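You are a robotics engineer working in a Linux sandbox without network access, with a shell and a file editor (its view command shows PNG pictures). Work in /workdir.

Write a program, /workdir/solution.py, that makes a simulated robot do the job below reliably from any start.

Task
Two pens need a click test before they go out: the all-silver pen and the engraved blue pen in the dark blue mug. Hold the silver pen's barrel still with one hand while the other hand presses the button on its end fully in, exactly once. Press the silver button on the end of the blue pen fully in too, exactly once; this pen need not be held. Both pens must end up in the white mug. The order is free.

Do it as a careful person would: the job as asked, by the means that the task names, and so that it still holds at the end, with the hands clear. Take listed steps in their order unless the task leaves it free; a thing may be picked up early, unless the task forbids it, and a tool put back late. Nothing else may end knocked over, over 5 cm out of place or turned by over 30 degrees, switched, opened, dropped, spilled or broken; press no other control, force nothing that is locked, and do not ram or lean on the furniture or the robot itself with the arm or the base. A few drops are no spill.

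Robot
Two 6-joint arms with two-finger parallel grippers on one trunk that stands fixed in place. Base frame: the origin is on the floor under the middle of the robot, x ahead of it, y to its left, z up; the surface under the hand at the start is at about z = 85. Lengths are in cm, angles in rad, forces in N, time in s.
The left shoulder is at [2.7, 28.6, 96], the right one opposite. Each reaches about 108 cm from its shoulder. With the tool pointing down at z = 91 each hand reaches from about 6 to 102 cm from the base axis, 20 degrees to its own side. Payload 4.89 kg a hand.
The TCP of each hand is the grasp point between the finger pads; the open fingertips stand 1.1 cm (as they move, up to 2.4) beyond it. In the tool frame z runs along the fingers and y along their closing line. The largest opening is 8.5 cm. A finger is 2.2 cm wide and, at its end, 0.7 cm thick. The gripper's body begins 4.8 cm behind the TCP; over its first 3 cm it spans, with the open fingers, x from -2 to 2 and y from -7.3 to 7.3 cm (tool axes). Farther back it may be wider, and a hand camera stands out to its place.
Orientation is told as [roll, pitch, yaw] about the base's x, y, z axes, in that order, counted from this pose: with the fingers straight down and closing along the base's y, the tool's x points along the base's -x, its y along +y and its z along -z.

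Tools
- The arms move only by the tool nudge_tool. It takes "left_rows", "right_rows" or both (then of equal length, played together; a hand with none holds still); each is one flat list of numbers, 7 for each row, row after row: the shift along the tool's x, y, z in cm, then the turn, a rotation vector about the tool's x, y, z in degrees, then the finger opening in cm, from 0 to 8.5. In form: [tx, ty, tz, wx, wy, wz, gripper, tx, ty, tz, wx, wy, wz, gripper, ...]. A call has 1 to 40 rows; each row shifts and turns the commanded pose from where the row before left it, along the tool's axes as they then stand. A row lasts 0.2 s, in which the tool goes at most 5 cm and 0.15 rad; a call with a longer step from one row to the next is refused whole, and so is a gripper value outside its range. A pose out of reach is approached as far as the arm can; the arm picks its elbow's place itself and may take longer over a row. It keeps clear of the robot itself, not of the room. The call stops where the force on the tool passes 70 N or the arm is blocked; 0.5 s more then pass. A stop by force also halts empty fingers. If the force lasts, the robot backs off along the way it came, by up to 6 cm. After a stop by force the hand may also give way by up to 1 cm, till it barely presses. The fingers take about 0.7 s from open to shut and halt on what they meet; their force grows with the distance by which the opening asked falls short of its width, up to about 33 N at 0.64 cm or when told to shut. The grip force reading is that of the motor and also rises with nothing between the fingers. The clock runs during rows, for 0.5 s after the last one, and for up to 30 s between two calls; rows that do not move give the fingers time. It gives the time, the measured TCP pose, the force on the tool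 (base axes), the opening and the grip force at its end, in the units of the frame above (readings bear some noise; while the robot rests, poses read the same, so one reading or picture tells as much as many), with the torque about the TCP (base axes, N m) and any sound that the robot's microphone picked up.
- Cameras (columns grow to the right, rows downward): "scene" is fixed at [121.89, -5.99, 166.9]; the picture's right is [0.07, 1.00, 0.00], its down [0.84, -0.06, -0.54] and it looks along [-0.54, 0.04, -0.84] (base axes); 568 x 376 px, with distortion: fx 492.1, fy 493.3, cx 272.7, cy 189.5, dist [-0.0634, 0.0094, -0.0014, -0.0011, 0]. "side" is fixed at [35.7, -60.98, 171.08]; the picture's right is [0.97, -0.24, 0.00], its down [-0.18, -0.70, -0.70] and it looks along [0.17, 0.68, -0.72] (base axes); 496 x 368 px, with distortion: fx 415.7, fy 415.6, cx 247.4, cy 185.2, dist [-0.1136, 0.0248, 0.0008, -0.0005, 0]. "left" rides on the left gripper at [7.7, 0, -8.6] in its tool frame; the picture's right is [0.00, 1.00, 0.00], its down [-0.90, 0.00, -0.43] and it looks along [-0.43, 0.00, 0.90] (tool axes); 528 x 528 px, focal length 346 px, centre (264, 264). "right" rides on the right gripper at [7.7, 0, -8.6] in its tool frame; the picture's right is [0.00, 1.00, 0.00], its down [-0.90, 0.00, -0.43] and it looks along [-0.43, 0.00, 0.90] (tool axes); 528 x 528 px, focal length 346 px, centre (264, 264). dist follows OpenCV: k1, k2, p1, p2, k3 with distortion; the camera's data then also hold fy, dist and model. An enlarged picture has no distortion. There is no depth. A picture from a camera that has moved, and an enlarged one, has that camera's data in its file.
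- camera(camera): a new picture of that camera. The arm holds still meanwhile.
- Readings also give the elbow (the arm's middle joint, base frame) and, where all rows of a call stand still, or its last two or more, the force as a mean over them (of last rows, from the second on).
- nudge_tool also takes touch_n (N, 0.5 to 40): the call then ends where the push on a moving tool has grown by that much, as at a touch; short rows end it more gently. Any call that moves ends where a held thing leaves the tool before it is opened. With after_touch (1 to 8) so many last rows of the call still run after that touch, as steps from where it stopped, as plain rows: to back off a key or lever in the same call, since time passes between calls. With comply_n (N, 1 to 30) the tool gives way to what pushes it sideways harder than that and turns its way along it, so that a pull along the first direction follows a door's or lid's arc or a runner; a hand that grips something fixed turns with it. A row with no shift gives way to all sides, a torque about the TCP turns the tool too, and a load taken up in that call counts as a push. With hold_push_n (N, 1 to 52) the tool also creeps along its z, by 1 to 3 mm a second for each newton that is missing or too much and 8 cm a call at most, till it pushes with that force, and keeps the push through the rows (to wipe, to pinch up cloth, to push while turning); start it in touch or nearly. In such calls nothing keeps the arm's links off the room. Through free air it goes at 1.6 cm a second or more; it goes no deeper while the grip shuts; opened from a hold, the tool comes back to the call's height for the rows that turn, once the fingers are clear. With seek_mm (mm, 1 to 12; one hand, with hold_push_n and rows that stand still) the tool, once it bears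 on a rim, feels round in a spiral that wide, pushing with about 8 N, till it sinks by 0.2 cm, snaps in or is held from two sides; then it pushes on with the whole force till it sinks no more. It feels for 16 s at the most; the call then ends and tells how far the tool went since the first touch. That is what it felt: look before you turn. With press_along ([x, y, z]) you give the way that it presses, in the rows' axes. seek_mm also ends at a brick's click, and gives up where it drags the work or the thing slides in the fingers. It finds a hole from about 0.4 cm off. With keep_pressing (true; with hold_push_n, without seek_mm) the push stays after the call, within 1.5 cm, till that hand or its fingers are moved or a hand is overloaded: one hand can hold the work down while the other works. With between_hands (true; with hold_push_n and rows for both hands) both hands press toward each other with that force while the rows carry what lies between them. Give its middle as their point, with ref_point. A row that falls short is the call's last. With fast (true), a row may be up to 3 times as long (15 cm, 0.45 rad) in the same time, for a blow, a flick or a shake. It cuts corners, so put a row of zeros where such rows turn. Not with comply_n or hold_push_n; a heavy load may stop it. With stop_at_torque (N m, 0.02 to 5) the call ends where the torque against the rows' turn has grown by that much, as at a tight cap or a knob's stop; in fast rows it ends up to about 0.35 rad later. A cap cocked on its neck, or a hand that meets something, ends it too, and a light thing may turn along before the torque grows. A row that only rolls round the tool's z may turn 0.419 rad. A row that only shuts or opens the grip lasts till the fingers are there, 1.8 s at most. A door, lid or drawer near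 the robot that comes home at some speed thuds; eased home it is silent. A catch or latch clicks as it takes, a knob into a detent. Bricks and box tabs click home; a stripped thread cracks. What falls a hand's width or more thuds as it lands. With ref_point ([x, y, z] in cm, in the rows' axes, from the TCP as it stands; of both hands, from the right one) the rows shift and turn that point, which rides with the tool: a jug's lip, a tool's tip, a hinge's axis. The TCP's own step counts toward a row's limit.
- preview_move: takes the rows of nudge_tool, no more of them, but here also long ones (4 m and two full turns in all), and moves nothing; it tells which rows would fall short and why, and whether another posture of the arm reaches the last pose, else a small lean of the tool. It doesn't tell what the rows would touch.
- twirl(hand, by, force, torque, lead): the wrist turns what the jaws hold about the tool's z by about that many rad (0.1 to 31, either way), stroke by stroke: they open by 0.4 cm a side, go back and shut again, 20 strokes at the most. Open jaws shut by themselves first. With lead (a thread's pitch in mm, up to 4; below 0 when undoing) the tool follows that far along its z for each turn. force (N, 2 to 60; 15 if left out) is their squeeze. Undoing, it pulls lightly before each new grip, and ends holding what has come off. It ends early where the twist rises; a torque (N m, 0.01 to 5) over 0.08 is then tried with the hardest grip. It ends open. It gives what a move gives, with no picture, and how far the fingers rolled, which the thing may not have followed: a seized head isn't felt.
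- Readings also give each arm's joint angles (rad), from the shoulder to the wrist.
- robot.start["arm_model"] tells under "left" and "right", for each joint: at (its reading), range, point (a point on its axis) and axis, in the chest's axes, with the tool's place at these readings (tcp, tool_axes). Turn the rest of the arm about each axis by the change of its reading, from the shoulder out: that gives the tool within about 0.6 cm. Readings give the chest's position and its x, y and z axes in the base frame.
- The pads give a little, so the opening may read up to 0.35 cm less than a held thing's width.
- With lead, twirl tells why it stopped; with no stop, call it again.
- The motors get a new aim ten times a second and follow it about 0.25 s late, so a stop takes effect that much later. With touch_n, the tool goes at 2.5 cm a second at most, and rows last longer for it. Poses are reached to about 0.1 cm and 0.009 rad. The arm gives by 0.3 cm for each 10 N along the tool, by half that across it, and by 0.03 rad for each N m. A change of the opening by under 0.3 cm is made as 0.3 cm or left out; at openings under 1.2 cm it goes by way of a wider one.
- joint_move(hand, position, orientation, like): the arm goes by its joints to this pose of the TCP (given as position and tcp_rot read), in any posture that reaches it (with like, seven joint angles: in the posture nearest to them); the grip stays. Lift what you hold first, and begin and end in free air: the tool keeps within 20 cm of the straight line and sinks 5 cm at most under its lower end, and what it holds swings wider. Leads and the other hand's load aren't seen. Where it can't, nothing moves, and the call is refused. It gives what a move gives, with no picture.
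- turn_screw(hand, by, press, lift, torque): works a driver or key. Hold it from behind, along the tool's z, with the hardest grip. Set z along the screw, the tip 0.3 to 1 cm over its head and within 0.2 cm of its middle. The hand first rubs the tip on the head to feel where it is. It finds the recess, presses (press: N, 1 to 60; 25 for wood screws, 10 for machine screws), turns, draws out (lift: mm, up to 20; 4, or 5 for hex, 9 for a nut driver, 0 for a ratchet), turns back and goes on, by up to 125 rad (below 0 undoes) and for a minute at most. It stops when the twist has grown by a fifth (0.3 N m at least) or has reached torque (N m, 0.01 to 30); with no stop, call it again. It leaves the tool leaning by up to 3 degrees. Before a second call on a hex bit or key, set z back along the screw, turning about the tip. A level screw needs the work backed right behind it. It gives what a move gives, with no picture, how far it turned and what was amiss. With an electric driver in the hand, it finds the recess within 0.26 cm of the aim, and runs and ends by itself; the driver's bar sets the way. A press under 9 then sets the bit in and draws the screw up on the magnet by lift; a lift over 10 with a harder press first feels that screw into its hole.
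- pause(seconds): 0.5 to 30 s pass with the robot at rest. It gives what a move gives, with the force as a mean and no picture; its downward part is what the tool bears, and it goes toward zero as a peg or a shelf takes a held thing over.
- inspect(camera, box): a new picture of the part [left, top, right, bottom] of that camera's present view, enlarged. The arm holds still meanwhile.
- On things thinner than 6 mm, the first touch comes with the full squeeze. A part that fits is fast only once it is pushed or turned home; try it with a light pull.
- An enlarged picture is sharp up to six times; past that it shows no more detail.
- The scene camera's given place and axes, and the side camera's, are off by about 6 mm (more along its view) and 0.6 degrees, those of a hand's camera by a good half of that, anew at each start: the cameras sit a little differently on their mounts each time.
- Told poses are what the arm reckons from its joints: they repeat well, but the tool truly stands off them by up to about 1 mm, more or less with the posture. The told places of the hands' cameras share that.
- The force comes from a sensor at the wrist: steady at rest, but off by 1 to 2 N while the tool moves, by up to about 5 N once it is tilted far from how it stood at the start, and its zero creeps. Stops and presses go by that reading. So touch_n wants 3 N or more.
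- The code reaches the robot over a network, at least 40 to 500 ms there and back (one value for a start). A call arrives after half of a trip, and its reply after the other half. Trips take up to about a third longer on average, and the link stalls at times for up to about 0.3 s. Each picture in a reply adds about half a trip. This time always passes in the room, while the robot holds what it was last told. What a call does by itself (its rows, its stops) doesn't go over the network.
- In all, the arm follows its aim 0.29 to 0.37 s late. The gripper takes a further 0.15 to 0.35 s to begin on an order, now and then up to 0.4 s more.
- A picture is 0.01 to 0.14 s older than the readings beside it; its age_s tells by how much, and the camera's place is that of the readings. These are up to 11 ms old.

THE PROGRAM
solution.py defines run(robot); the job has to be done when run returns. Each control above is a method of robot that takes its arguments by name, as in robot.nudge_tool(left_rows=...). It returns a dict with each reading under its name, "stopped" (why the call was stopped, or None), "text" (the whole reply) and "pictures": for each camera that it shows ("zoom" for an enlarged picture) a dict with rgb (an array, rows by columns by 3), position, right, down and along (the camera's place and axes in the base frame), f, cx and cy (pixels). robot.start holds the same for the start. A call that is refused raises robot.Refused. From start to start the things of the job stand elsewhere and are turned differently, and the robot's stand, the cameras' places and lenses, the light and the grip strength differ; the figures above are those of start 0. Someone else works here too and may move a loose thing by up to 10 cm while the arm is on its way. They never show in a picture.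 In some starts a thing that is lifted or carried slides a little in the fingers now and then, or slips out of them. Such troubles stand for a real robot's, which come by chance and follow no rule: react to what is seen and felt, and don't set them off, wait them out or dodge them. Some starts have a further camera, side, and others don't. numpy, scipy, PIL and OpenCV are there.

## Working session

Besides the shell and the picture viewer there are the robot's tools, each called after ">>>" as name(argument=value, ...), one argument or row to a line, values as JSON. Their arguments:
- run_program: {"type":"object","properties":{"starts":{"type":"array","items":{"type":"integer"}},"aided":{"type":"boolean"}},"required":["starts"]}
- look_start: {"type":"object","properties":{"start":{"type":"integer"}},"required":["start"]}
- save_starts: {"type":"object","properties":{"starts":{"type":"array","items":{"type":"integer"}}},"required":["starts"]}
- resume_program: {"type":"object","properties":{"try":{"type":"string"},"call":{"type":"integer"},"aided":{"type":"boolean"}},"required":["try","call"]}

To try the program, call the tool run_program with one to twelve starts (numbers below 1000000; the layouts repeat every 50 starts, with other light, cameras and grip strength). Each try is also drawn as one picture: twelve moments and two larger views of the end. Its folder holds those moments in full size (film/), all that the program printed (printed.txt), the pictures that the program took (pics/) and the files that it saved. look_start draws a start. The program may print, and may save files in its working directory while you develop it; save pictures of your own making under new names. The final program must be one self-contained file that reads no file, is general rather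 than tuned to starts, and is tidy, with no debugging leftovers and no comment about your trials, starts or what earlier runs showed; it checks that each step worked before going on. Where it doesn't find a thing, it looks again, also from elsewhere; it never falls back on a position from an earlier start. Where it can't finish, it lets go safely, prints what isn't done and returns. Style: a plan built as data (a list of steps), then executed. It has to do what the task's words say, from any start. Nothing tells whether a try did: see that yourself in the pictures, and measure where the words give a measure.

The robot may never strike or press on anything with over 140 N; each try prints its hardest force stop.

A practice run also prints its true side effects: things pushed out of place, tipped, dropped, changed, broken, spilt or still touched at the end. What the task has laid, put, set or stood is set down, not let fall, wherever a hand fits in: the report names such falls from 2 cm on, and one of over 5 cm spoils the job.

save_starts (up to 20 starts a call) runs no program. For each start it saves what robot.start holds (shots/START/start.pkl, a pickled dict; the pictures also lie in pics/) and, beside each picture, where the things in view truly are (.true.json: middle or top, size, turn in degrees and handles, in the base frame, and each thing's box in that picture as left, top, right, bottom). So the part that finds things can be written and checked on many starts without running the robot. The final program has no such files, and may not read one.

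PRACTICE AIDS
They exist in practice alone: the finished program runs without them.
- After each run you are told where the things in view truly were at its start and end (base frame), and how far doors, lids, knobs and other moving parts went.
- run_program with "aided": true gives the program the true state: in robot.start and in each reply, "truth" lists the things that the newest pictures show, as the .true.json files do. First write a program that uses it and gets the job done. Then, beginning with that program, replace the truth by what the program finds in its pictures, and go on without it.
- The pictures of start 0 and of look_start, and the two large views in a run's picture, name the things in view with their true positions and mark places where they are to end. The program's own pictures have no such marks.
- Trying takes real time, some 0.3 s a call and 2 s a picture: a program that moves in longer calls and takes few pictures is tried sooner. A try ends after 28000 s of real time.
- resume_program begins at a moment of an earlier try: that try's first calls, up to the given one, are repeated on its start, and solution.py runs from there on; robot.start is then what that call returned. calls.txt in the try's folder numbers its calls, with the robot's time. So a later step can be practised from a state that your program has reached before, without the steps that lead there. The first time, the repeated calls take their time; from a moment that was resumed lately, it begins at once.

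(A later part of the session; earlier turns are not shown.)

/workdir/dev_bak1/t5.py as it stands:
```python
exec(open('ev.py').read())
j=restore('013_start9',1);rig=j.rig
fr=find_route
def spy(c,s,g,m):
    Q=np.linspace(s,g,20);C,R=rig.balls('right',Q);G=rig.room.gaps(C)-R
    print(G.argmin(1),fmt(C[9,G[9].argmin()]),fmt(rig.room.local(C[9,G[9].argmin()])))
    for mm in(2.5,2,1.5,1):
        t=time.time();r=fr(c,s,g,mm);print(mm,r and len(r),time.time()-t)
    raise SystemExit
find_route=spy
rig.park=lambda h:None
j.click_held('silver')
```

```bash
cd /workdir/dev; cat p5_find.py
```

```text
# ---------------------------------------------------------------- finding things

# Edges of the pen fixture, its rests, the tooling block and the sill, in the room's own frame.
LANDMARKS = ([((x, -23.7, 0.7), (x, -6.4, 0.7)) for x in (-7.25, 0.55)]
             + [((-7.25, y, 0.7), (0.55, y, 0.7)) for y in (-23.7, -6.4)] * 2
             + [((-4.6, y, 1), (-2, y, 1)) for y in (-18.5, -17.1, -12.8, -11.4)] * 2
             + [((17.6, -24, 0), (17.6, 1.5, 0))] + [((18, y, 2.4), (30, y, 2.4)) for y in (-24, 1.5)]
             + [((x, -35, 2), (x, 0, 2)) for x in (-17.5, -14.8)])
# A pen's outline as (distance from the button's end, radius, weight): along its sides, and round its steps.
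PEN_SIDES = np.array([(s, 0.24, 1.5) for s in (0.15, 0.4, 0.65, 0.9)]
                     + [(s, PEN_RADIUS, 1) for s in (1.3, 1.6, *np.arange(2, 12, 0.8))]
                     + [(12.5, 0.28, 1.5), (12.9, 0.22, 1.5), (13.3, 0.16, 1.5), (13.6, 0.11, 1)]
                     + [(s, radius, -2.5) for s in (-0.5, 14.3) for radius in (0.2, PEN_RADIUS)])
PEN_STEPS = np.array([(0, 0.24, 2.5), (0, -0.24, 2.5), (1.1, 0.45, 1.5), (1.38, 0.45, 1.5), (12.25, 0.33, 2.5),
                      (PEN_LENGTH, 0.05, 1)])

# A lying pen from above as (distance from the button's end, offset sideways, weights of contrast, darkness, glint).
CONE = 12.8
STREAK = np.array([(s, side, 1 / 40, 0, 0) for s in np.arange(1.5, 12.5, 0.55) for side in (-0.25, 0.25)]
                  + [(s, side, -1 / 30, 0, 0) for s in np.arange(0.5, 14, 1.0) for side in (-1.4, 1.4)]
                  + [(s, side, 0.015, 0, 0.07) for s in (0.15, 0.5, 0.85) for side in (-0.13, 0.13)]
                  + [(s, side, 0, 0, -0.08) for s in (0.3, 0.7) for side in (-0.55, 0.55)]
                  + [(s, 0, 0.04, 0.12, 0.05) for s in (12.5, 12.85, 13.2)]
                  + [(s, 0, -0.12, -0.08, 0) for s in (14.4, 15.0)] + [(s, 0, -0.06, 0, -0.1) for s in (-0.4, -1.2)])
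# A pen's silhouette as (distance from the button's end, offset sideways, weight).
SILHOUETTE = np.array([(s, side, 0.025) for s in np.arange(1.3, 12, 0.55) for side in (-0.27, 0.27)]
                      + [(s, side, -0.04) for s in np.arange(1.3, 12, 1.1) for side in (-0.85, 0.85)]
                      + [(s, 0, 0.08) for s in (0.2, 0.5, 0.8, 12.5, 12.9, 13.3)]
                      + [(s, side, -0.06) for s in (0.5, 13) for side in (-0.55, 0.55)]
                      + [(s, 0, -0.15) for s in (-0.35, 14.05)])
EDGEW = 1.0


def find_cell(view):
    """Origin and axes of the room from its red lamp and the edges round it, or None."""
    red, green, blue = np.moveaxis(cv2.GaussianBlur(view.rgb, (0, 0), 0.8), -1, 0)
    labels, count = ndimage.label((red > 130) & (red > 1.6 * green) & (red > 1.5 * blue))
    points, tangents = segments(LANDMARKS, 1.2)
    found = []

    def score(trials, slack):
        back = rolled(np.eye(3), -np.degrees(trials[:, 2]))
        origins = np.column_stack([trials[:, :2], np.full(len(trials), BENCH)])
        return match([view], lambda _: (points @ back + origins[:, None], tangents @ back, 1.0, True), slack)

    for label in range(1, count + 1):
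        pixels = np.argwhere(labels == label)[:, ::-1] + 0.5
        lamp = view.on_level(pixels.mean(0), BENCH + LAMP_HEIGHT)
        if 0.25 < len(pixels) * (np.linalg.norm(lamp - view.position) / view.f) ** 2 < 8 and 60 < lamp[0] < 110:
            trials = [*lamp[:2], 0] + grid(*[np.arange(-1.5, 1.6, 0.3)] * 2, np.arange(-0.3, 0.31, 0.015))
            found += best_of(score, trials, [0.3, 0.3, 0.015], 0.25, 0.15, 2)
    guess, rating = max(found, key=lambda pair: pair[1], default=(None, 0))
    NOTE("cell", guess, rating, sorted(r for _, r in found)[-4:])
    return None if rating < CELL_RATING else (np.array([*guess[:2], BENCH]), rolled(np.eye(3), np.degrees(guess[2])))


def mug_outline(name, spots):
    outer, inner, height, base, _ = MUGS[name]
    turns = np.arange(0, 2 * np.pi, np.pi / 10)
    out, around = (np.column_stack([np.cos(turns + t), np.sin(turns + t), 0 * turns]) for t in (0, np.pi / 2))
    rims = np.vstack([outer * out, inner * out]) + height * UP
    share = np.linspace(0.15, 0.9, 5)[:, None]
    radii, taper = base + (outer - base) * share, (outer - base) / height
    feet = np.column_stack([spots, np.full(len(spots), BENCH)])[:, None]

    def outline(view):
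        to_eye = (view.position - feet) * [1, 1, 0]
        near = np.minimum((base + taper * (view.position[2] - BENCH)) / np.linalg.norm(to_eye, axis=-1)[..., None], 1)
        front, side = near * unit(to_eye), np.sqrt(1 - near ** 2) * np.cross(UP, unit(to_eye))
        walls = [feet + radii * (front + s * side) + share * height * UP for s in (-1, 1)]
        return np.hstack([feet + rims, *walls]), np.vstack([around, around, [UP] * 10]), 1.0, True

    return outline


def find_mug(view, name, spots, least):
    """The foot of the named mug, looked for at these spots (x, y), or None."""
    height = MUGS[name].height
    spots = spots[view.shows(np.column_stack([spots, np.full(len(spots), BENCH + height)]))]
    if not len(spots):
        return None
    for spot, rating in best_of(lambda trials, slack: match([view], mug_outline(name, trials), slack),
                                spots, [0.4, 0.4], 0.3, 0.07, 4):
        points = mug_outline(name, spot[None])(view)[0][0]
        rim = (points[:20] + points[20:40]) / 2
        colour = np.median(view.colour(rim[view.shows(rim)]), axis=0) if view.shows(rim).any() else np.zeros(3)
        pale = colour[:2].mean() > 0.9 * np.median(view.rgb) and colour[2] < 1.35 * colour[0]
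        NOTE("mug", name, spot, rating, colour, np.median(view.rgb))
        if rating > least and pale == (name == "white"):
            return np.array([*spot, BENCH])
    return None


def refine_mug(views, name, foot):
    spots = foot[:2] + grid(*[np.arange(-0.9, 1, 0.1)] * 2)
    spot, rating = best_of(lambda trials, slack: match(views, mug_outline(name, trials), slack),
                           spots, [0.06, 0.06], 0.07, 0.05, 3)[0]
    NOTE("refined mug", spot - foot[:2], rating)
    return np.array([*spot, BENCH])


def past_mugs(points, eye, mugs):
    """Which points the eye can see past the walls of these mugs."""
    ray, clear = eye - points, True
    for name, foot in mugs.items():
        inner, height = MUGS[name][1:3]
        out = points[..., :2] - foot[:2]
        a, b, c = (ray[..., :2] ** 2).sum(-1), (out * ray[..., :2]).sum(-1), (out ** 2).sum(-1) - inner ** 2
        t = (-b - np.sign(c) * np.sqrt(np.maximum(b * b - a * c, 0))) / a
        clear = clear & ((b * b < a * c) | (t < 0) | (points[..., 2] + t * ray[..., 2] > BENCH + height))
    return clear


def pen_outline(ends, ways, mugs, length=PEN_LENGTH):
    """Outline of the first length cm of pens, given by their buttons' ends and their ways toward the tip."""
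    sides, steps = (np.repeat(table[table[:, 0] < length], 2, axis=0) for table in (PEN_SIDES, PEN_STEPS))
    s, radius, weights = np.vstack([sides, steps]).T[..., None]
    bearing = np.concatenate([np.resize([-np.pi / 2, np.pi / 2], len(sides)), np.resize([-0.4, 0.4], len(steps))])
    cos, sin, lengthwise = np.cos(bearing)[:, None], np.sin(bearing)[:, None], np.arange(len(s))[:, None] < len(sides)
    ends, ways = ends[:, None], ways[:, None]

    def outline(view):
        side = unit(np.cross(ways, view.position - ends))
        front = np.cross(side, ways)
        points = ends + s * ways + radius * (cos * front + sin * side)
        tangents = np.where(lengthwise, ways, cos * side - sin * front)
        return points, tangents, weights[:, 0], past_mugs(points, view.position, mugs)

    return outline


def pen_kind(views, pen, mugs):
    """Tells the two pens apart by the barrel's colour."""
    colours = []
    for view in views:
        side = unit(np.cross(pen.way, view.position - pen.end))
        along, across = grid(np.linspace(1.6, 11.5, 30), (-0.3, -0.15, 0, 0.15, 0.3)).T[..., None]
        points = pen.at(along) + across * side
        colours += list(view.colour(points)[view.shows(points) & past_mugs(points, view.position, mugs)] + 6)
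    if len(colours) < 15:
        return None
    red, _, blue = np.transpose(colours)
    NOTE("kind", np.percentile(blue / red, 60))
    return "blue" if np.percentile(blue / red, 60) > 1.45 else "silver"


def refine_pen(views, pen, mugs, shift, tilt, doubt=lambda ends, ways: 0.0):
    """Fits a pen to the views, from a guess that is good to about shift cm and tilt rad. Gives pen and rating."""
    sides = aim(pen.way, np.roll(pen.way, 1) + 0.01).T[:2]
    length = 8 if pen.mug else PEN_LENGTH

    def poses(trials):
        ways = unit(pen.way + trials[:, 3:] @ sides)
        return pen.at(2) + trials[:, :3] - 2 * ways, ways

    def score(trials, slack):
        return match(views, pen_outline(*poses(trials), mugs, length), slack) - doubt(*poses(trials))

    guess, rating = climb(score, np.zeros(5), [shift] * 3 + [tilt] * 2, 0.15, 0.035)
    ends, ways = poses(guess[None])
    return Pen(ends[0], ways[0], pen.mug), rating


def leaning(name, foot):
    """Doubt about pens that don't stand on this mug's bottom and lean on its rim."""
    inner, height = MUGS[name][1:3]

    def doubt(ends, ways):
        tips = ends + PEN_LENGTH * ways - foot
        rims = tips + ways * (height - tips[:, 2:]) / ways[:, 2:]
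        return (0.2 * (tips[:, 2] - MUGS[name].bottom) ** 2 + 0.1 * (np.hypot(*rims.T[:2]) - inner + 0.56) ** 2
                + 0.1 * np.maximum(np.hypot(*tips.T[:2]) - inner, 0) ** 2)

    return doubt


def fit_standing(views, name, mugs):
    """The pen that shows best in the named mug, and its rating."""
    inner, height = MUGS[name][1:3]

    def poses(trials):
        tips = mugs[name] + np.column_stack([trials[:, :2], np.full(len(trials), MUGS[name].bottom)])
        rims = mugs[name] + height * UP + (inner - 0.56 + trials[:, 3:]) * np.column_stack(
            [np.cos(trials[:, 2]), np.sin(trials[:, 2]), np.zeros(len(trials))])
        return tips + PEN_LENGTH * unit(rims - tips), unit(tips - rims)

    def score(trials, slack):
        return (match(views, pen_outline(*poses(trials), mugs, 8), slack)
                - np.maximum(np.hypot(*trials.T[:2]) - inner, 0) - 0.1 * trials[:, 3] ** 2)

    trials = grid(*[np.arange(-3.3, 3.4, 0.6)] * 2, np.arange(0, 2 * np.pi, 0.05), (-0.35, 0, 0.35))
    fits = []
    for guess, _ in best_of(score, trials[np.hypot(*trials.T[:2]) < inner], [0.5, 0.5, 0.05, 0.15], 0.17, 0.1, 7):
        ends, ways = poses(guess[None])
        fits.append(refine_pen(views, Pen(ends[0], ways[0], name), mugs, 0.2, 0.04, leaning(name, mugs[name])))
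    return max(fits, key=lambda pair: pair[1])


def find_standing(views, kinds, name, mugs):
    """The pens of these kinds that stand in the named mug, by kind."""
    pens = {}
    for _ in range(2):
        pen, rating = fit_standing(views, name, mugs)
        NOTE("standing", name, pen, rating)
        if rating < STANDING_RATING:
            break
        pens.setdefault(pen_kind(views, pen, mugs), pen)
        if set(kinds) <= set(pens):
            break
        views = [view.without(pen) for view in views]
    return {kind: pens[kind] for kind in kinds if kind in pens}


def clip_contrast(view, pen):
    """How much more contrast the barrel shows where its clip should be than at the mirrored place."""
    side = unit(np.cross(pen.way, view.position - pen.end))
    spreads = []
    for first in (1.8, PEN_LENGTH - 5.6):
        points = pen.at(np.linspace(first, first + 3.8, 20)[:, None, None]) + np.linspace(-0.8, 0.8, 25)[:, None] * side
        spreads.append(np.abs(np.diff(np.log(view.colour(points).mean(-1) + 20), axis=1)).mean())
    return np.log((spreads[0] + 1e-3) / (spreads[1] + 1e-3))


def overlay(view, layers, table, ends, ways, lenience=0.0):
    """Weighted sum, per pen, of picture layers at the table's spots (along, sideways, a weight for each layer)."""
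    sides = unit(np.cross(ways, view.position - ends))
    points = ends[:, None] + table[:, :1] * ways[:, None] + table[:, 1:2] * sides[:, None]
    values = view.sample(layers, view.project(points)).reshape(len(ends), len(table), -1)
    shown, weights = view.shows(points), np.maximum(table[:, 2], 0)
    share = shown @ weights / weights.sum()
    return (values * table[:, 2:] * shown[..., None]).sum((1, 2)) / (1 - lenience * (1 - share))


def streak_picture(view, distance):
    """Per pixel, how much things of a pen's width differ from their ground, are darker than it, and glint."""
    scale = view.f / distance
    image = 95 * np.log(cv2.GaussianBlur(view.rgb, (0, 0), 0.04 * scale) / 20 + 1)
    odd = image - cv2.medianBlur(image.astype(np.uint8), 2 * int(1.5 * scale) + 1) - 0.5
    fine = image - cv2.GaussianBlur(image, (0, 0), 0.15 * scale)
    busy, dark, glint = (cv2.GaussianBlur(layer.mean(2), (0, 0), 0.12 * scale)
                         for layer in (np.abs(odd), -odd, np.abs(fine)))
    usual = 3 * np.median(busy)
    return np.dstack([busy / (busy + usual) - 0.25, dark / (np.abs(dark) + 4 * usual), glint / (glint + 10)])


def find_lying(view, kind, room, middle, radius):
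    """The pen of this kind that lies within radius cm of the middle, or None."""
    streaks = streak_picture(view, np.linalg.norm(middle - view.position))

    def poses(trials):
        ways = np.column_stack([np.cos(trials[:, 2]), np.sin(trials[:, 2]), np.zeros(len(trials))])
        levels = room.ground(trials[:, :2] - 6 * ways[:, :2]) + PEN_RADIUS
        return np.column_stack([trials[:, :2], levels]) - CONE * ways, ways

    def streak(trials):
        ends, ways = poses(trials)
        crowded = np.clip(2 - box_gaps(room.local(ends + 6 * ways), FURNITURE[1:]), 0, 1)
        return overlay(view, streaks, STREAK, ends, ways) - 0.25 * crowded

    def score(trials, slack):
        return streak(trials) + EDGEW * match([view], pen_outline(*poses(trials), room.mugs), slack)

    spots = middle[:2] + grid(*[np.arange(-radius - 6, radius + 6, 0.3)] * 2)
    spots = np.column_stack([spots, room.ground(spots) + PEN_RADIUS])
    spots = spots[(view.sample(streaks, view.project(spots))[:, 0] > 0.25) & view.shows(spots)]
    spots, turns = spots[room.gaps(spots, True) > 0.2, :2], np.arange(0, 2 * np.pi, 0.05)
    trials = np.column_stack([np.repeat(spots, len(turns), axis=0), np.tile(turns, len(spots))])
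    ends, ways = poses(trials)
    trials = trials[np.linalg.norm(ends + 7 * ways - middle, axis=1) < radius]
    if not len(trials):
        return None
    found = []
    for guess, _ in best_of(lambda trials, _: streak(trials), trials, [0.25, 0.25, 0.03], 0, 0, 8):
        guess, rating = climb(score, guess, [0.15, 0.15, 0.012], 0.1, 0.04)
        pen = Pen(*(rows[0] for rows in poses(guess[None])), None)
        free = room.gaps(pen.at(np.arange(1, 13)[:, None]), True).min() > -0.5
        rating += 0.15 * np.clip(clip_contrast(view, pen), -1, 1)
        NOTE("lying", pen, rating, streak(guess[None])[0], clip_contrast(view, pen), free)
        if rating > LYING_RATING and free and pen_kind([view], pen, room.mugs) == kind:
            found.append((rating, pen))
    return max(found, key=lambda pair: pair[0], default=(0, None))[1]


def find_held(views, pen, pinch, closing, mugs):
    """Fits a held pen that may have slid or swung, about the closing line at the pinch, from the given pose."""
    back, aside, offset, own = views
    pair = [back.changes(aside, 0), back.changes(aside, offset)]
    change = cv2.GaussianBlur(np.log(pair[0].rgb / 120 + 1 / 6), (0, 0), 1.2)
    change = cv2.medianBlur(np.abs(change - np.median(change, axis=(0, 1))).mean(2), 5)
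    change = change / (change + 0.015 + 2 * np.median(change))
    swing = np.cross(closing, pen.way)

    def poses(trials):
        ways = pen.way * np.cos(trials[:, 2:]) + swing * np.sin(trials[:, 2:])
        return pinch + trials[:, 1:2] * swing + (trials[:, :1] - (pinch - pen.end) @ pen.way) * ways, ways

    def silhouette(ends, ways):
        return sum(overlay(view, change, SILHOUETTE, ends, ways, LEN) for view in pair) / 2

    def doubt(ends, ways):
        return 0.3 * ((ends - pinch) @ closing) ** 2 + 10 * (ways @ closing) ** 2 - SILW * silhouette(ends, ways)

    trials = grid(np.arange(-4, 4.1, 0.25), np.arange(-1.5, 1.6, 0.25), np.arange(-1.5, 1.51, 0.03))
    fits = [refine_pen([*pair, own], Pen(*(rows[0] for rows in poses(guess[None])), None), {}, 0.12, 0.015, doubt)
            for guess, _ in best_of(lambda trials, _: silhouette(*poses(trials)), trials, [0.2, 0.2, 0.03], 0, 0, 3)]
    found, rating = max(fits, key=lambda pair: pair[1])
    NOTE("held", found, [r for _, r in fits])
    return found if rating > HELD_RATING else None


SILW, LEN = 0.5, 0.85
CELL_RATING, MUG_RATING, STANDING_RATING, LYING_RATING, HELD_RATING = 0.22, 0.35, 0.22, 0.95, 0.33
```

```bash
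cd /workdir/dev; cat p6_job.py; cat dbg.py
```

```text
# ---------------------------------------------------------------- the job

# Looks over the bench as (hand, spot in the room's frame, distance, compass angle, dip).
CELL_LOOKS = [("right", (-1, -25, 0), 30, 10, 75), ("right", (6, -9, 0), 32, 25, 60), ("right", (-6, -38, 0), 32, 0, 65)]
FRONT_LOOKS = [("right", (-33, -42, 0), 38, 0, 75), ("left", (-33, -16, 0), 38, 0, 75),
               ("left", (-33, 8, 0), 40, 0, 75), ("right", (-33, -25, 0), 36, 40, 60)]
PRESS_FORCE = 8.5
PINCH = np.array([0.0, 0.0, FINGER_TIP - PEN_RADIUS])
JAWS = 2.4
HOVER = 16.0


def rim_of(name, foot):
    return foot + MUGS[name].height * UP


def applied(axes, points):
    """Points of the tool's frame (point, xyz) turned by rows of axes: (pose, point, xyz)."""
    return np.einsum("nij,bj->nbi", axes, np.reshape(points, (-1, 3)))


def finger_points(*openings):
    """Points on the fingers' two narrow sides, in the tool's frame."""
    ys = [side * (opening / 2 + depth) for opening in openings for side in (-1, 1) for depth in (0, FINGER_THICK)]
    return grid((-FINGER_HALF, FINGER_HALF), ys, np.linspace(-2.5, FINGER_TIP - 0.05, 8))


class Job:
    """The steps of the click test, with what is known of the pens and mugs."""

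    def __init__(self, robot):
        self.rig = Rig(robot)
        self.room = self.rig.room
        self.seen = {}          # where each pen was last seen
        self.in_hand = None
        self.clicked = set()
        self.delivered = set()

    # ---- looking

    def calibrate(self, hand, picture):
        mount, rating = camera_mount(picture, self.rig.pose(hand)[1], self.rig.width(hand))
        NOTE("mount", hand, mount, rating)
        if rating > 0.4:
            self.rig.mount[hand] = mount
        return rating > 0.4

    def survey(self):
        """Calibrates the hand cameras and finds the cell and both mugs."""
        rig, room = self.rig, self.room
        fresh = rig.state is rig.robot.start
        for hand in OTHER:
            if not (fresh and self.calibrate(hand, rig.state["pictures"][hand])):
                self.calibrate(hand, rig.robot.camera(camera=hand)["pictures"][hand])
        views = [rig.view(hand, picture=rig.state["pictures"][hand] if fresh else None) for hand in OTHER]
        cell = find_cell(views[0]) or find_cell(views[1])
        for hand, target, turn in (("right", (82, 5, BENCH), 25), ("left", (82, 0, BENCH), -5),
                                   ("right", (85, -12, BENCH), 10), ("right", (85, 22, BENCH), 40)):
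            if cell is None:
                rig.park(OTHER[hand])
                rig.face(hand, np.array(target, float), 62, turn, 40)
                views.append(rig.view(hand))
                cell = find_cell(views[-1])
        if cell is None:
            raise Trouble("the laser cell is not to be seen")
        room.origin, room.axes = cell
        for view in views:
            if "white" not in room.mugs:
                self.spot_mug(view, "white")
        if "white" not in room.mugs:
            self.seek_mug("white")

    def spot_mug(self, view, name, near=None):
        """Looks for a mug in one view, round a spot or all over the free bench, and notes where it stands."""
        room = self.room
        if near is None:
            spots = room.world(grid(np.arange(-47, 20, 0.4), np.arange(-66, 30, 0.4), [0]))
        else:
            spots = near + grid(*[np.arange(-13, 13, 0.4)] * 2, [0])
        spots = spots[box_gaps(room.local(spots + 5 * UP), FURNITURE) > 2]
        foot = find_mug(view, name, spots[:, :2], 0.4 if near is None else 0.26)
        if foot is not None:
            room.mugs[name] = foot
        return foot is not None

    def look_about(self, looks):
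        """Gives a view and the spot looked at for each of these looks that can be taken."""
        for hand, spot, distance, turn, dip in looks:
            try:
                self.rig.park(OTHER[hand])
                self.rig.face(hand, self.room.world(spot), distance, turn, dip)
            except Trouble:
                continue
            yield self.rig.view(hand), self.room.world(spot)

    def seek_mug(self, name):
        far_look = [("right", (6, -12, 4), 42, 25, 45)]
        looks = far_look + CELL_LOOKS + FRONT_LOOKS if name == "blue" else FRONT_LOOKS + far_look
        if not any(self.spot_mug(view, name) for view, _ in self.look_about(looks)):
            raise Trouble(f"the {name} mug is not to be seen")

    def look_in_mug(self, kind, name, hand, looks):
        """Finds a pen in a mug from looks (distance, compass angle, dip), or gives None."""
        rig, room, views = self.rig, self.room, []
        if name not in room.mugs:
            self.seek_mug(name)
        rig.park(OTHER[hand])
        for distance, turn, dip in looks:
            before = room.mugs[name]
            rig.face(hand, rim_of(name, before), distance, turn, dip)
            if not self.spot_mug(rig.view(hand), name, before):
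                del room.mugs[name]
                raise Trouble(f"the {name} mug has left its place")
            if np.linalg.norm(room.mugs[name] - before) > (1 if views else 5):
                raise Trouble(f"the {name} mug has moved")
            views.append(rig.close_up(hand, rim_of(name, room.mugs[name]), 7.5))
        room.mugs[name] = refine_mug(views, name, room.mugs[name])
        return find_standing(views, kind, name, room.mugs)

    def locate(self, kind):
        """Finds a pen that isn't held: where it was last seen or is to be expected, then everywhere else."""
        room, last = self.room, self.seen.get(kind)
        looks = CELL_LOOKS + FRONT_LOOKS
        mugs = ["blue", "white"]
        if last is not None and last.mug is None:
            spot = room.local(last.at(7)) * [1, 1, 0]
            looks = [("right", spot, 30, 10, 75)] + sorted(looks, key=lambda look: np.linalg.norm(look[1] - spot))
        first = last.mug if last is not None else "blue" if kind == "blue" else None
        places = [first] * (first is not None) + looks + [name for name in mugs if name != first]
        for place in places:
            if place in mugs:
                pen = self.look_in_mug(kind, place, "right", [(24, -10, 55), (21, 45, 33)])
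            else:
                pen = next((find_lying(view, kind, room, spot, 15) for view, spot in self.look_about([place])), None)
            if pen is not None:
                self.seen[kind] = pen
                TRUTH(self, kind, pen)
                return pen
        raise Trouble(f"the {kind} pen is not to be seen")

    def confirm(self, kind, pen):
        """Checks from close by that a pen is still where it was found."""
        view = self.rig.close_up("right", pen.at(2 if pen.mug else 6), 4 if pen.mug else 9)
        if pen.mug:
            better, rating = refine_pen([view], pen, self.room.mugs, 0.15, 0.01,
                                        lambda ends, ways: 0.3 * ((ends - pen.end) ** 2).sum(1))
            NOTE("confirm", better, rating)
            pen = pen if rating > STANDING_RATING else None
        else:
            pen = find_lying(view, kind, self.room, pen.at(7), 2)
        if pen is None:
            raise Trouble(f"the {kind} pen has left its place")
        return pen

    def measure_held(self, target, distance):
        """Finds how the pen sits in the right hand, with the left camera from the side. Gives the left view."""
        rig = self.rig
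        place, axes = rig.pose("right")
        closing = axes[:, 1] * np.sign(axes[:, 1] @ heading(-50))
        rig.face("left", target, distance, compass(closing), 35)
        pen = rig.held.moved(place, axes)
        shifts = np.array([side * size * np.cross(closing, pen.way) for size in (4, 2.5) for side in (1, -1)])
        shift = shifts[rig.choose("right", place + shifts, [axes] * 4, [0, 0, 2, 2], 0.5)[0]]
        box = rig.frame("left", pen.at(7) + shift / 2, 12)
        rig.glide("right", place + shift, step=1.0)
        aside, shift = rig.view("left", box), rig.pose("right")[0]
        rig.glide("right", place, axes, 1.0)
        back, (place, axes) = rig.view("left", box), rig.pose("right")
        views = [back, aside, place - shift, rig.close_up("right", pen.at(1), 4)]
        pen = find_held(views, pen, place + axes @ PINCH, axes[:, 1], {})
        if pen is None:
            raise Trouble("the held pen is not to be seen")
        rig.held = pen.seen_from(place, axes)
        TRUTH(self, self.in_hand, pen)
        return rig.view("left")

    # ---- pressing

    def press(self, kind, hand, place, way):
        """Presses a button that the hand meets at the place: inward only, step by step, till it bottoms out."""
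        rig = self.rig
        before, push = rig.clicks, 0.0
        try:
            with rig.returning(hand):
                rig.glide(hand, place - 0.8 * way, step=0.5, touch_n=4)
                rig.step(hand, 0 * way)
                rest = rig.force(hand)
                while push < PRESS_FORCE and (rig.pose(hand)[0] - place) @ way < 1.6:
                    rig.step(hand, way * (0.2 if push < 2.5 and rig.clicks == before else 0.1))
                    push = (rest - rig.force(hand)) @ way
                    NOTE("push", push, (rig.pose(hand)[0] - place) @ way)
                TRUTH(self, kind, None)
                rig.glide(hand, place - 4 * way, step=0.6)
        finally:
            if rig.clicks > before:
                self.clicked.add(kind)
        if kind not in self.clicked:
            raise Trouble(f"the {kind} pen has not clicked")

    def click_standing(self, kind, pen):
        """Presses the button of a pen that stands in a mug with the side of the shut right fingers."""
        rig = self.rig
        turns, dips = grid(np.arange(-40, 91, 5), np.arange(5, 51, 5)).T
        axes = aim(heading(turns, dips), -pen.way)
        places = pen.end - axes @ [-FINGER_HALF, 0, 1.0]
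        waits = places - 3 * pen.way - 3 * axes[..., 2]
        slant = axes[..., 2] @ pen.way
        costs = np.where(np.abs(slant - 0.1) < 0.35, 10 * np.abs(slant - 0.1), np.inf)
        costs += rig.workable("right", places + 1.2 * pen.way, axes, 0) + rig.workable("right", waits, axes, 4)
        rig.grip("right", 4)
        best = rig.reach("right", waits, axes, costs, 0.3)
        self.confirm(kind, pen)
        rig.grip("right", 0)
        rig.glide("right", places[best] - 2.5 * pen.way, axes[best], 0.8)
        self.press(kind, "right", places[best], pen.way)

    def pressing_poses(self, ends, ways, sides):
        """Poses of the left hand whose shut fingertips just touch these buttons."""
        return ends - FINGER_TIP * ways, aim(ways, sides)

    def click_held(self, kind):
        """Holds the pen still in the right hand and presses its button with the left fingertips."""
        rig = self.rig
        rig.park("left")
        xs, ys, zs, turns, dips, rolls = grid((-35, -30), (-12, -4, 4), (21, 26), (-120, -90, -60, -30), (20, 35, 50),
                                              (-60, -30, 0, 30, 60)).T
        ends = np.column_stack([self.room.origin[0] + xs, ys, BENCH + zs])
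        ways = heading(turns, dips)
        axes = rolled(aim(ways, -UP), rolls) @ aim(rig.held.way, (0, 0, 1)).T
        places = ends - axes @ rig.held.end
        q = inverse("right", places, axes)
        costs = np.minimum(*(sum(rig.workable("left", *self.pressing_poses(ends - back * ways, ways, side * axes[..., 1]),
                                              0, 2.5, q) for back in (0, 6)) for side in (-1, 1)))
        rig.reach("right", places, axes, costs + 0.1 * zs + np.abs(rolls) / 60 + np.abs(turns + 75) / 40, 2.5)
        self.measure_held(rig.held.moved(*rig.pose("right")).at(4), 24)
        if not self.button_free():
            self.lay_down()
            raise Trouble(f"the {kind} pen's button is between the fingers")
        pen = rig.held.moved(*rig.pose("right"))
        sides = heading(np.arange(0, 360, 15)) @ aim(pen.way, UP).T
        places, axes = self.pressing_poses(np.tile(pen.end, (len(sides), 1)), pen.way, sides)
        rig.grip("left", 0)
        best = rig.reach("left", places - 5 * pen.way, axes, rig.workable("left", places + 1.2 * pen.way, axes, 0))
        self.press(kind, "left", places[best], pen.way)

    def button_free(self):
        return abs(self.rig.held.end[0]) > FINGER_HALF + 0.8 or self.rig.held.end[2] > FINGER_TIP + 0.8

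    def click(self, kind):
        """Presses a pen's button once: the blue pen's as it stands in its mug, else held in the other hand."""
        if kind in self.clicked:
            return
        if self.rig.held is None:
            pen = self.locate(kind)
            if kind == "blue" and pen.mug:
                return self.click_standing(kind, pen)
            self.pick(kind, pen)
        return self.click_held(kind)

    # ---- taking

    def close_on(self, kind, pen):
        rig = self.rig
        rig.grip("right", 0)
        if not 0.6 < rig.width("right") < 1.7:
            rig.grip("right", JAWS)
            raise Trouble(f"the fingers have missed the {kind} pen")
        rig.held, self.in_hand = pen.seen_from(*rig.pose("right")), kind
        self.delivered.discard(kind)

    def pick_standing(self, kind, pen):
        """Takes a pen by the part of its barrel that stands out of the mug, and draws it out."""
        rig, foot = self.rig, self.room.mugs[pen.mug]
        turns, dips, depths = grid(np.arange(-40, 91, 5), np.arange(5, 51, 5), np.arange(0.4, 2.3, 0.1)).T
        axes = aim(heading(turns, dips), -pen.way)
        places = pen.at(BUTTON + depths[:, None]) - axes @ [-FINGER_HALF, 0, 1.6]
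        waits = places - 4 * pen.way - 3 * axes[..., 2]
        fingers = places[:, None] + applied(axes, finger_points(JAWS, 2 * PEN_RADIUS))
        slant = np.abs(axes[..., 2] @ pen.way - 0.27)
        clear = (wall_gaps(fingers, pen.mug, foot).min(1) > 0.1) & (slant < 0.3)
        places, axes, waits, costs = (rows[clear] for rows in (places, axes, waits, 6 * slant - 8 * depths))
        lift = rim_of(pen.mug, foot) + 2.5 * UP - pen.at(PEN_LENGTH)
        costs += sum(rig.workable("right", at, axes, 4) for at in (places, waits, places + lift))
        rig.grip("right", 4)
        best = rig.reach("right", waits, axes, costs, 0.3)
        NOTE("grasp depth", depths[clear][best], turns[clear][best], dips[clear][best])
        self.confirm(kind, pen)
        rig.grip("right", JAWS)
        rig.glide("right", places[best] - 2.5 * pen.way, axes[best], 0.8)
        with rig.returning("right"):
            rig.glide("right", places[best] - 0.6 * pen.way, step=0.3, touch_n=4)
            rig.line("right", places[best], step=0.08, touch_n=3)
            self.close_on(kind, pen)
        self.room.filled.discard(pen.mug)
        rig.glide("right", rig.pose("right")[0] + lift, step=0.8)

    def pick_lying(self, kind, pen):
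        """Pinches a lying pen from above, a little below its button, and lifts it."""
        rig = self.rig

        def poses(pen):
            flips, tilts, spots = grid((1, -1), (0, -8, 8, -16, 16), (2.9, 3.4, 2.5)).T
            axes = aim(-UP + np.tan(np.radians(tilts))[:, None] * pen.way, -flips[:, None] * pen.way)
            places = pen.at(spots[:, None]) - axes @ PINCH + FINGER_HALF * np.abs(axes[:, 2:, 0]) * UP
            fingers = places[:, None] + applied(axes, finger_points(JAWS)) + 0.2 * UP
            blocked = self.room.gaps(fingers, True).min(1) < 0
            costs = (flips < 0) * 3 + np.abs(tilts) / 3 + 2 * np.abs(spots - 2.9) + 5 * blocked
            return places, axes, costs + rig.workable("right", places, axes, JAWS, 0.5)

        places, axes, costs = poses(pen)
        rig.grip("right", 6)
        best = rig.reach("right", places + 7 * UP, axes, costs, 1.0)
        pen = self.seen[kind] = self.confirm(kind, pen)
        TRUTH(self, kind, pen)
        place, axes = (rows[best] for rows in poses(pen)[:2])
        if axes[:, 0] @ rig.pose("right")[1][:, 0] < 0.9:
            raise Trouble(f"the {kind} pen lies otherwise than it seemed")
        rig.grip("right", JAWS)
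        with rig.returning("right"):
            rig.glide("right", place + 2.5 * UP, axes, 1.0)
            rig.glide("right", place + 0.6 * UP, step=0.3, touch_n=4)
            if not rig.line("right", place - 0.6 * UP, step=0.08, touch_n=4):
                raise Trouble("the fingers have not found the bench")
            rig.line("right", rig.pose("right")[0] + 0.12 * UP)
            self.close_on(kind, pen)
        rig.glide("right", rig.pose("right")[0] + 7 * UP, step=0.8)

    def pick(self, kind, pen):
        (self.pick_standing if pen.mug else self.pick_lying)(kind, pen)

    def take(self, kind):
        """Gets the pen into the right hand."""
        if self.rig.held is None:
            self.pick(kind, self.locate(kind))

    # ---- putting down

    def insertions(self):
        """Poses that stand the held pen in the white mug, the hover poses above them, and their costs."""
        rig, held, foot = self.rig, self.rig.held, self.room.mugs["white"]
        turns, leans, bearings, sideways = grid(np.arange(-45, 106, 15), (10, 17, 24), np.arange(-90, 91, 30),
                                                (-1.7, -0.9, 0, 0.9, 1.7)).T
        ways = -heading(turns + bearings, leans - 90)
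        tips = (foot + MUGS["white"].bottom * UP + sideways[:, None] * heading(turns + bearings + 90)
                + ways * [1, 1, 0] * MUGS["white"].height / 2)
        axes = aim(ways, heading(turns)) @ aim(held.way, (0, 0, 1)).T
        places = tips - axes @ held.at(PEN_LENGTH)
        path = tips[:, None] - np.arange(0, 15, 0.75)[:, None] * ways[:, None]
        fingers = places[:, None] + applied(axes, finger_points(JAWS, 2 * PEN_RADIUS))
        rooms = [wall_gaps(path, "white", foot).min(1) - PEN_RADIUS, wall_gaps(fingers, "white", foot).min(1) + 0.4]
        for kind in self.delivered:
            rooms += [self.seen[kind].gaps(path).min(1) - PEN_RADIUS, self.seen[kind].gaps(fingers).min(1)]
        room = np.min(rooms, axis=0)
        costs = -5 * np.minimum(room, 1.2) + np.abs(leans - 17) / 15 + np.abs(bearings) / 90 + np.abs(turns - 40) / 60
        order = np.argsort(costs)[:max(300, (room > 0.6).sum())]
        places, axes, ways, costs = places[order], axes[order], ways[order], costs[order]
        hovers = places + ways * HOVER / ways[:, 2:]
        costs += sum(rig.workable("right", at, axes, JAWS, 0.7) for at in (places, (places + hovers) / 2))
        return places, axes, hovers, costs

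    def line_up(self):
        """Brings the held pen over the white mug, both as the left camera sees them. Gives the pose inside."""
        rig, room = self.rig, self.room
        for _ in range(3):
            rig.park("left")
            _, axes, hovers, costs = self.insertions()
            rig.reach("right", hovers, axes, costs)
            before = room.mugs["white"]
            if not self.spot_mug(self.measure_held(before + 17 * UP, 32), "white", before):
                self.seek_mug("white")
            elif self.delivered and np.linalg.norm(room.mugs["white"] - before) > 1:
                self.check_delivered()
            else:
                places, axes, hovers, costs = self.insertions()
                best, q = rig.choose("right", hovers, axes, costs + 0.1 * np.linalg.norm(hovers - rig.pose("right")[0], axis=1))
                if np.linalg.norm(hovers[best] - rig.pose("right")[0]) < 6 and joint_distance(q, rig.joints("right")) < 0.8:
                    rig.travel("right", q)
                    return places[best], axes[best]
        raise Trouble("the pen could not be lined up with the white mug")

    def put(self, kind):
        """Stands the pen in the white mug, tip first, and lets go once it rests on the bottom."""
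        rig = self.rig
        if kind in self.delivered:
            return
        self.take(kind)
        place, axes = self.line_up()
        way = axes @ rig.held.way
        with rig.returning("right"):
            rig.glide("right", place - 1.0 * way, axes, 0.5, touch_n=4)
            rig.line("right", place + 0.7 * way, step=0.08, touch_n=4)
        self.seen[kind] = rig.held.moved(*rig.pose("right"))._replace(mug="white")
        TRUTH(self, kind, self.seen[kind])
        self.let_go()
        self.room.filled.add("white")
        rig.line("right", place - 4 * axes[:, 2] - 1 * way, step=0.6)
        rig.line("right", place - 5 * axes[:, 2] + 8 * UP)
        self.delivered.add(kind)
        self.check_delivered()

    def let_go(self):
        self.rig.held = None
        self.rig.grip("right", JAWS)

    def check_delivered(self):
        """Looks into the white mug for the pens that should stand there."""
        for kind in sorted(self.delivered):
            pen = self.look_in_mug(kind, "white", "left", [(26, -80, 55), (26, 0, 55)])
            if pen is None:
                self.delivered.discard(kind)
                raise Trouble(f"the {kind} pen is not to be seen in the white mug")
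            self.seen[kind] = pen
            TRUTH(self, kind, pen)

    def lay_down(self):
        raise Trouble("todo")

    def withdraw(self):
        for hand in OTHER:
            self.rig.park(hand)


PLAN = [
    ("find the cell and the white mug", Job.survey),
    ("click the blue pen", Job.click, "blue"),
    ("take the blue pen", Job.take, "blue"),
    ("put the blue pen in the white mug", Job.put, "blue"),
    ("take the silver pen", Job.take, "silver"),
    ("click the silver pen", Job.click, "silver"),
    ("put the silver pen in the white mug", Job.put, "silver"),
    ("take the hands clear", Job.withdraw),
]
TRIES = 4


def run(robot):
    job = Job(robot)
    for words, action, *arguments in PLAN:
        for _ in range(TRIES):
            try:
                NOTE("STEP", words)
                action(job, *arguments)
                break
            except (Trouble, robot.Refused) as trouble:
                print(f"{words}: {trouble}")
        else:
            print(f"Not done: {words}")
            return
# development harness: logs, saved views, comparison with the truth (aided runs only)
import sys,pickle,glob,traceback,time
for f in sorted(glob.glob('/workdir/dev/p[0-9]*_*.py')): exec(compile(open(f).read(),f,'exec'))
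_L=open('/workdir/dev/load.py').read();exec(_L[_L.index('def fmt'):_L.index('def sview')])
def LOG(s,h):
    r=s.state
    extra=[l for l in r['text'].split('\n') if not l.startswith(('left','right','chest','clock','stopped'))]
    print('  ',h[0],'t',r['clock'],r[h+'_position'],'F',r[h+'_contact_force'],'op',r[h+'_opening'],r[h+'_finger_force'],(r['stopped'] or '').replace('the force on the tool changed by as much as was asked; the commanded pose now lies on the row\'s line, as far along as the tool got','TOUCH'),extra or '')
_view=Rig.view;_n=[0]
def _v(self,hand,*a,**k):
    v=_view(self,hand,*a,**k);_n[0]+=1
    pickle.dump(dict(png=cv2.imencode('.png',v.rgb.astype(np.uint8))[1],position=v.position,axes=v.axes,f=v.f,centre=v.centre,depth=v.depth[::4,::4].copy(),mugs=dict(self.room.mugs),origin=self.room.origin,pose=self.pose('right'),held=self.held and tuple(self.held)),open(f'v{_n[0]:02d}.pkl','wb'))
    v.n=_n[0]
    print('   VIEW',_n[0],hand,fmt(v.position),fmt(v.axes[2]),'f',round(v.f))
    return v
Rig.view=_v
class Spy:
    def __init__(s,r): s._r=r;s.start=r.start;s.Refused=r.Refused;s.truth=r.start.get('truth')
    def __getattr__(s,n):
        f=getattr(s._r,n)
        def g(**k):
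            o=f(**k)
            if o.get('truth'): s.truth=o['truth']
            return o
        return g
_calls=[]
def _pack(a):
    if isinstance(a,View): return ('view',a.n)
    if isinstance(a,Pen): return ('pen',tuple(a))
    if isinstance(a,list): return [_pack(x) for x in a]
    if isinstance(a,Room): return ('room',dict(origin=a.origin,axes=a.axes,mugs=dict(a.mugs),filled=set(a.filled)))
    if isinstance(a,dict): return dict(a)
    return a
def _wrap(name):
    f=globals()[name]
    def g(*a):
        _calls.append(dict(f=name,a=[_pack(x) for x in a],truth=None));pickle.dump(_calls,open('calls.pkl','wb'))
        return f(*a)
    globals()[name]=g
for _f in('find_held','find_standing','find_lying'): _wrap(_f)
def TRUTH(job,kind,pen):
    rb=job.rig.robot
    if not rb.start.get('truth'): return
    T=[]
    for c in('right','left'):
        T+=rb.camera(camera=c).get('truth') or []
    if _calls and _calls[-1]['truth'] is None and pen is not None: _calls[-1].update(truth=T,kind=kind);pickle.dump(_calls,open('calls.pkl','wb'))
    name={'blue':'engraved ballpoint pen','silver':'blank ballpoint pen'}[kind]
    B=[t for t in T if t['name']=='pen button']
    if pen is None: print('   TRUTH buttons',[(t['centre'],t['now']) for t in B]);return
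    P=[t for t in T if t['name']==name]
    if P:
        t=min(P,key=lambda t:np.linalg.norm(t['centre']-pen.at(7.4)));print('   TRUTH',kind,'centre err',fmt(pen.at(7.4)-t['centre']),end=' ')
    if B:
        t=min(B,key=lambda t:np.linalg.norm(t['centre']-pen.end))
        if np.linalg.norm(t['centre']-pen.end)<4:
            w=unit(t['axis']);e=pen.at(.55)-t['centre'];print('button err',fmt(e),'along',fmt(e@w),'tilt err',fmt(np.degrees(np.arccos(min(1,w@pen.way)))),end='')
    print()
_T=Trouble.__init__;_k=[0];_job=[None]
_J=Job.__init__
def _ji(self,r): _J(self,r);_job[0]=self
Job.__init__=_ji
def _ti(self,*a):
    _T(self,*a);_k[0]+=1;j=_job[0];r=j.rig
    print('   TROUBLE',_k[0],a)
    st={k:v for k,v in r.state.items() if k!='pictures'}
    pickle.dump(dict(state=st,room=dict(r.room.__dict__),rig={k:(_pack(v)) for k,v in r.__dict__.items() if k not in('robot','state','room')},job={k:({a:_pack(b) for a,b in v.items()} if isinstance(v,dict) else v) for k,v in j.__dict__.items() if k not in('rig','room')}),open(f'trouble{_k[0]}.pkl','wb'))
Trouble.__init__=_ti
def main(robot,fn=None):
    out=sys.stdout;sys.stdout=open('log.txt','w',buffering=1);t=time.process_time()
    try: (fn or run)(Spy(robot))
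    except Exception: traceback.print_exc(file=sys.stdout)
    sys.stdout.close();sys.stdout=out
    L=open('log.txt').read().split('\n')
    keep=[l[:150] for l in L if l.startswith(('Not done','Traceback','find the','click the','take the','put the','check')) or 'Error' in l]
    print('clicks',sum('heard: click' in l for l in L),'cpu',round(time.process_time()-t),keep)
```

View /workdir/start0/pics/000_scene.png

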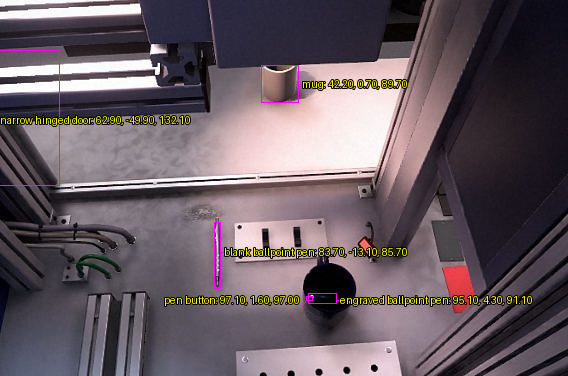

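```bash
cd /workdir; ls; ls -d */ | head -50; ls tries 2>/dev/null | tail -20; cat dev/ev.py dev/load.py dev/t5.py
```

```text
dev
dev_bak1
pics
runs
shots
solution.py
start0
summ.py
v
dev/
dev_bak1/
pics/
runs/
shots/
start0/
v/
exec(open('/workdir/dev/load.py').read())
N=[]
def NOTE(*a): N.append(a)
NAME={'blue':'engraved ballpoint pen','silver':'blank ballpoint pen'}
def unpack(a,run):
    if isinstance(a,list): return [unpack(x,run) for x in a]
    if isinstance(a,tuple) and a[0]=='view': return lv(run,a[1])
    if isinstance(a,tuple) and a[0]=='pen': return Pen(*a[1])
    if isinstance(a,tuple) and a[0]=='room':
        r=Room();r.__dict__.update(a[1]);return r
    return a
def cases(pat,f):
    for d in sorted(glob.glob(f'/workdir/runs/{pat}')):
        if not os.path.exists(d+'/calls.pkl'): continue
        run=os.path.basename(d)+'/../'+os.path.basename(d)[:-1]
        for k,c in enumerate(pickle.load(open(d+'/calls.pkl','rb'))):
            if c['f']==f: yield os.path.basename(d),k,c
def lv(run,n):
    d=pickle.load(open(f'/workdir/runs/{run}/v{n:02d}.pkl','rb'))
    v=View(dict(rgb=cv2.imdecode(d['png'],1),right=d['axes'][0],down=d['axes'][1],along=d['axes'][2],f=d['f'],cx=d['centre'][0],cy=d['centre'][1]),d['position'])
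    v.depth=cv2.resize(d['depth'],v.depth.shape[::-1],interpolation=cv2.INTER_NEAREST);v.d=d;v.n=n
    return v
def err(pen,c):
    """along, lateral, tilt"""
    if pen is None: return None
    if not c['truth']: return np.full(3,np.nan)
    P=[t for t in c['truth'] if t['name']==NAME[c['kind']]];B=[t for t in c['truth'] if t['name']=='pen button']
    if not P: return np.full(3,np.nan)
    ce=min((np.array(t['centre']) for t in P),key=lambda x:np.linalg.norm(x-pen.at(7.4)))
    B=[t for t in B if np.linalg.norm(t['centre']+6.85*unit(t['axis'])-ce)<.6]
    if not B:
        e=pen.at(7.4)-ce;return np.array([e@pen.way,max(0,np.linalg.norm(e-(e@pen.way)*pen.way)-.25),np.nan])
    t=B[0];w=unit(t['axis']);e=pen.at(.55)-t['centre']
    return np.array([e@w,np.linalg.norm(e-(e@w)*w),np.degrees(np.arccos(min(1,w@pen.way)))])
def evaluate(pat,f,verbose=False):
    E=[];miss=0
    for run,k,c in cases(pat,f):
        if c['truth'] is None: continue
        N.clear();pen=globals()[f](*unpack(c['a'],run));e=err(pen,c)
        if verbose: print(run,k,c['kind'],fmt(e),[fmt(n[-1]) for n in N if n[0]!='kind'][:3])
        if e is None: miss+=1
        else: E.append(e)
    E=np.array(E);print(f,len(E),'miss',miss,'mean',fmt(np.nanmean(E,0)),'rms',fmt(np.sqrt(np.nanmean(E**2,0))),'max',fmt(np.nanmax(np.abs(E),0)))
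def truepen(c,near,mug=None):
    P=[t for t in c['truth'] if t['name']==NAME[c['kind']]];B=[t for t in c['truth'] if t['name']=='pen button']
    if not P: return None
    ce=min((np.array(t['centre']) for t in P),key=lambda x:np.linalg.norm(x-near))
    B=[t for t in B if np.linalg.norm(t['centre']+6.85*unit(t['axis'])-ce)<.6]
    if not B: return None
    w=unit(B[0]['axis']);return Pen(np.array(B[0]['centre'])-.55*w,w,mug)
def restore(run,k):
    d=pickle.load(open(f'/workdir/runs/{run}/trouble{k}.pkl','rb'))
    class R: start=d['state']
    j=Job(R);j.room.__dict__.update(d['room']);j.rig.__dict__.update({a:unpack(b,run) for a,b in d['rig'].items()})
    j.__dict__.update({k:({a:unpack(b,run) for a,b in v.items()} if isinstance(v,dict) else v) for k,v in d['job'].items()})
    return j
import pickle,os,sys,json,glob,time
for f in sorted(glob.glob('/workdir/dev/p[0-9]*_*.py')): exec(compile(open(f).read(),f,'exec'))
def start(s): return pickle.load(open(f'/workdir/shots/{s}/start.pkl','rb'))
def truth(s): return json.load(open(f'/workdir/shots/{s}/pics/000_scene.true.json'))['things']
def offs(T):
    p=[t for t in T if t['name']=='narrow hinged door'][0]['pivot']
    return np.array([p[0]-67.2,p[1]+44.8,0])
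def posef(r,h): return np.array(r[h+'_position'],float),Rotation.from_euler('xyz',r[h+'_tcp_rot']).as_matrix()@DOWNWARD
def save(p,im): cv2.imwrite(p,np.clip(im,0,255).astype(np.uint8)[...,::-1])
def rect(view,z,x0,x1,y0,y1,res):
    X,Y=np.meshgrid(np.arange(x0,x1,res),np.arange(y0,y1,res));return view.colour(np.dstack([X,Y,0*X+z]))

def fmt(x):
    if isinstance(x,Pen): return f"Pen({x.end.round(2).tolist()},{x.way.round(3).tolist()},{x.mug})"
    if isinstance(x,np.ndarray): return str(x.round(2).tolist())
    if isinstance(x,(float,np.floating)): return f"{x:.3f}"
    if isinstance(x,(list,tuple)): return '['+','.join(fmt(y) for y in x)+']'
    return str(x)
def NOTE(*a): print(*[fmt(x) for x in a])
def sview(r,h,pic=None,mount=None):
    p,A=posef(r,h)
    if mount is None: mount=camera_mount(r['pictures'][h],A,8.53)[0]
    c,rad=arm_balls(h,np.delete(r[h+'_joint angles'],2),hand_balls(r[h+'_opening']))
    return View(pic or r['pictures'][h],p+A@mount,(c[0],rad))
def draw(v,items,k=1,gamma=.55):
    im=cv2.resize(255*(v.rgb/255)**gamma,None,fx=k,fy=k,interpolation=cv2.INTER_CUBIC)
    for outline,col in items:
        P,T,w,vis=outline(v);vis=np.broadcast_to(vis,P.shape[:2])[0]&v.shows(P[0])
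        for x,y in v.project(P[0][vis])*k: cv2.circle(im,(int(x),int(y)),1,col,-1)
    return im
def po(pen,mugs={}): return pen_outline(pen.end[None],pen.way[None],mugs)
def lv(run,n):
    d=pickle.load(open(glob.glob(f'/workdir/runs/{run}*/v{n:02d}.pkl')[0],'rb'))
    v=View(dict(rgb=cv2.imdecode(d['png'],1),right=d['axes'][0],down=d['axes'][1],along=d['axes'][2],f=d['f'],cx=d['centre'][0],cy=d['centre'][1]),d['position'])
    v.depth=cv2.resize(d['depth'],v.depth.shape[::-1],interpolation=cv2.INTER_NEAREST);v.d=d
    return v
def sheet(run,ns,cols=4,size=330,gamma=.7):
    ims=[]
    for n in ns:
        im=cv2.resize(255*(lv(run,n).rgb/255)**gamma,(size,size),interpolation=cv2.INTER_AREA);cv2.putText(im,str(n),(5,20),0,.7,(255,255,0),2);ims.append(im)
    ims+=[0*ims[0]]*(-len(ims)%cols)
    save('/workdir/v/f.png',np.vstack([np.hstack(ims[i:i+cols]) for i in range(0,len(ims),cols)]))
exec(open('ev.py').read())
from multiprocessing import Pool
STANDING_RATING=0
def one(a):
    run,k,c=a
    views,kind,name,mugs=unpack(c['a'],run)
    N.clear();pens=find_standing(views,['blue','silver','x'],name,mugs)
    o=''
    for kk,p in pens.items():
        if c['truth']: o+=f" {kk} {fmt(err(p,dict(c,kind=kk)))}"
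    return f"{run} {k} {kind} {name} {fmt([n[-1] for n in N])} {o}"
with Pool(2) as p:
    for l in p.map(one,list(cases('01[23]*','find_standing'))): print(l)
```

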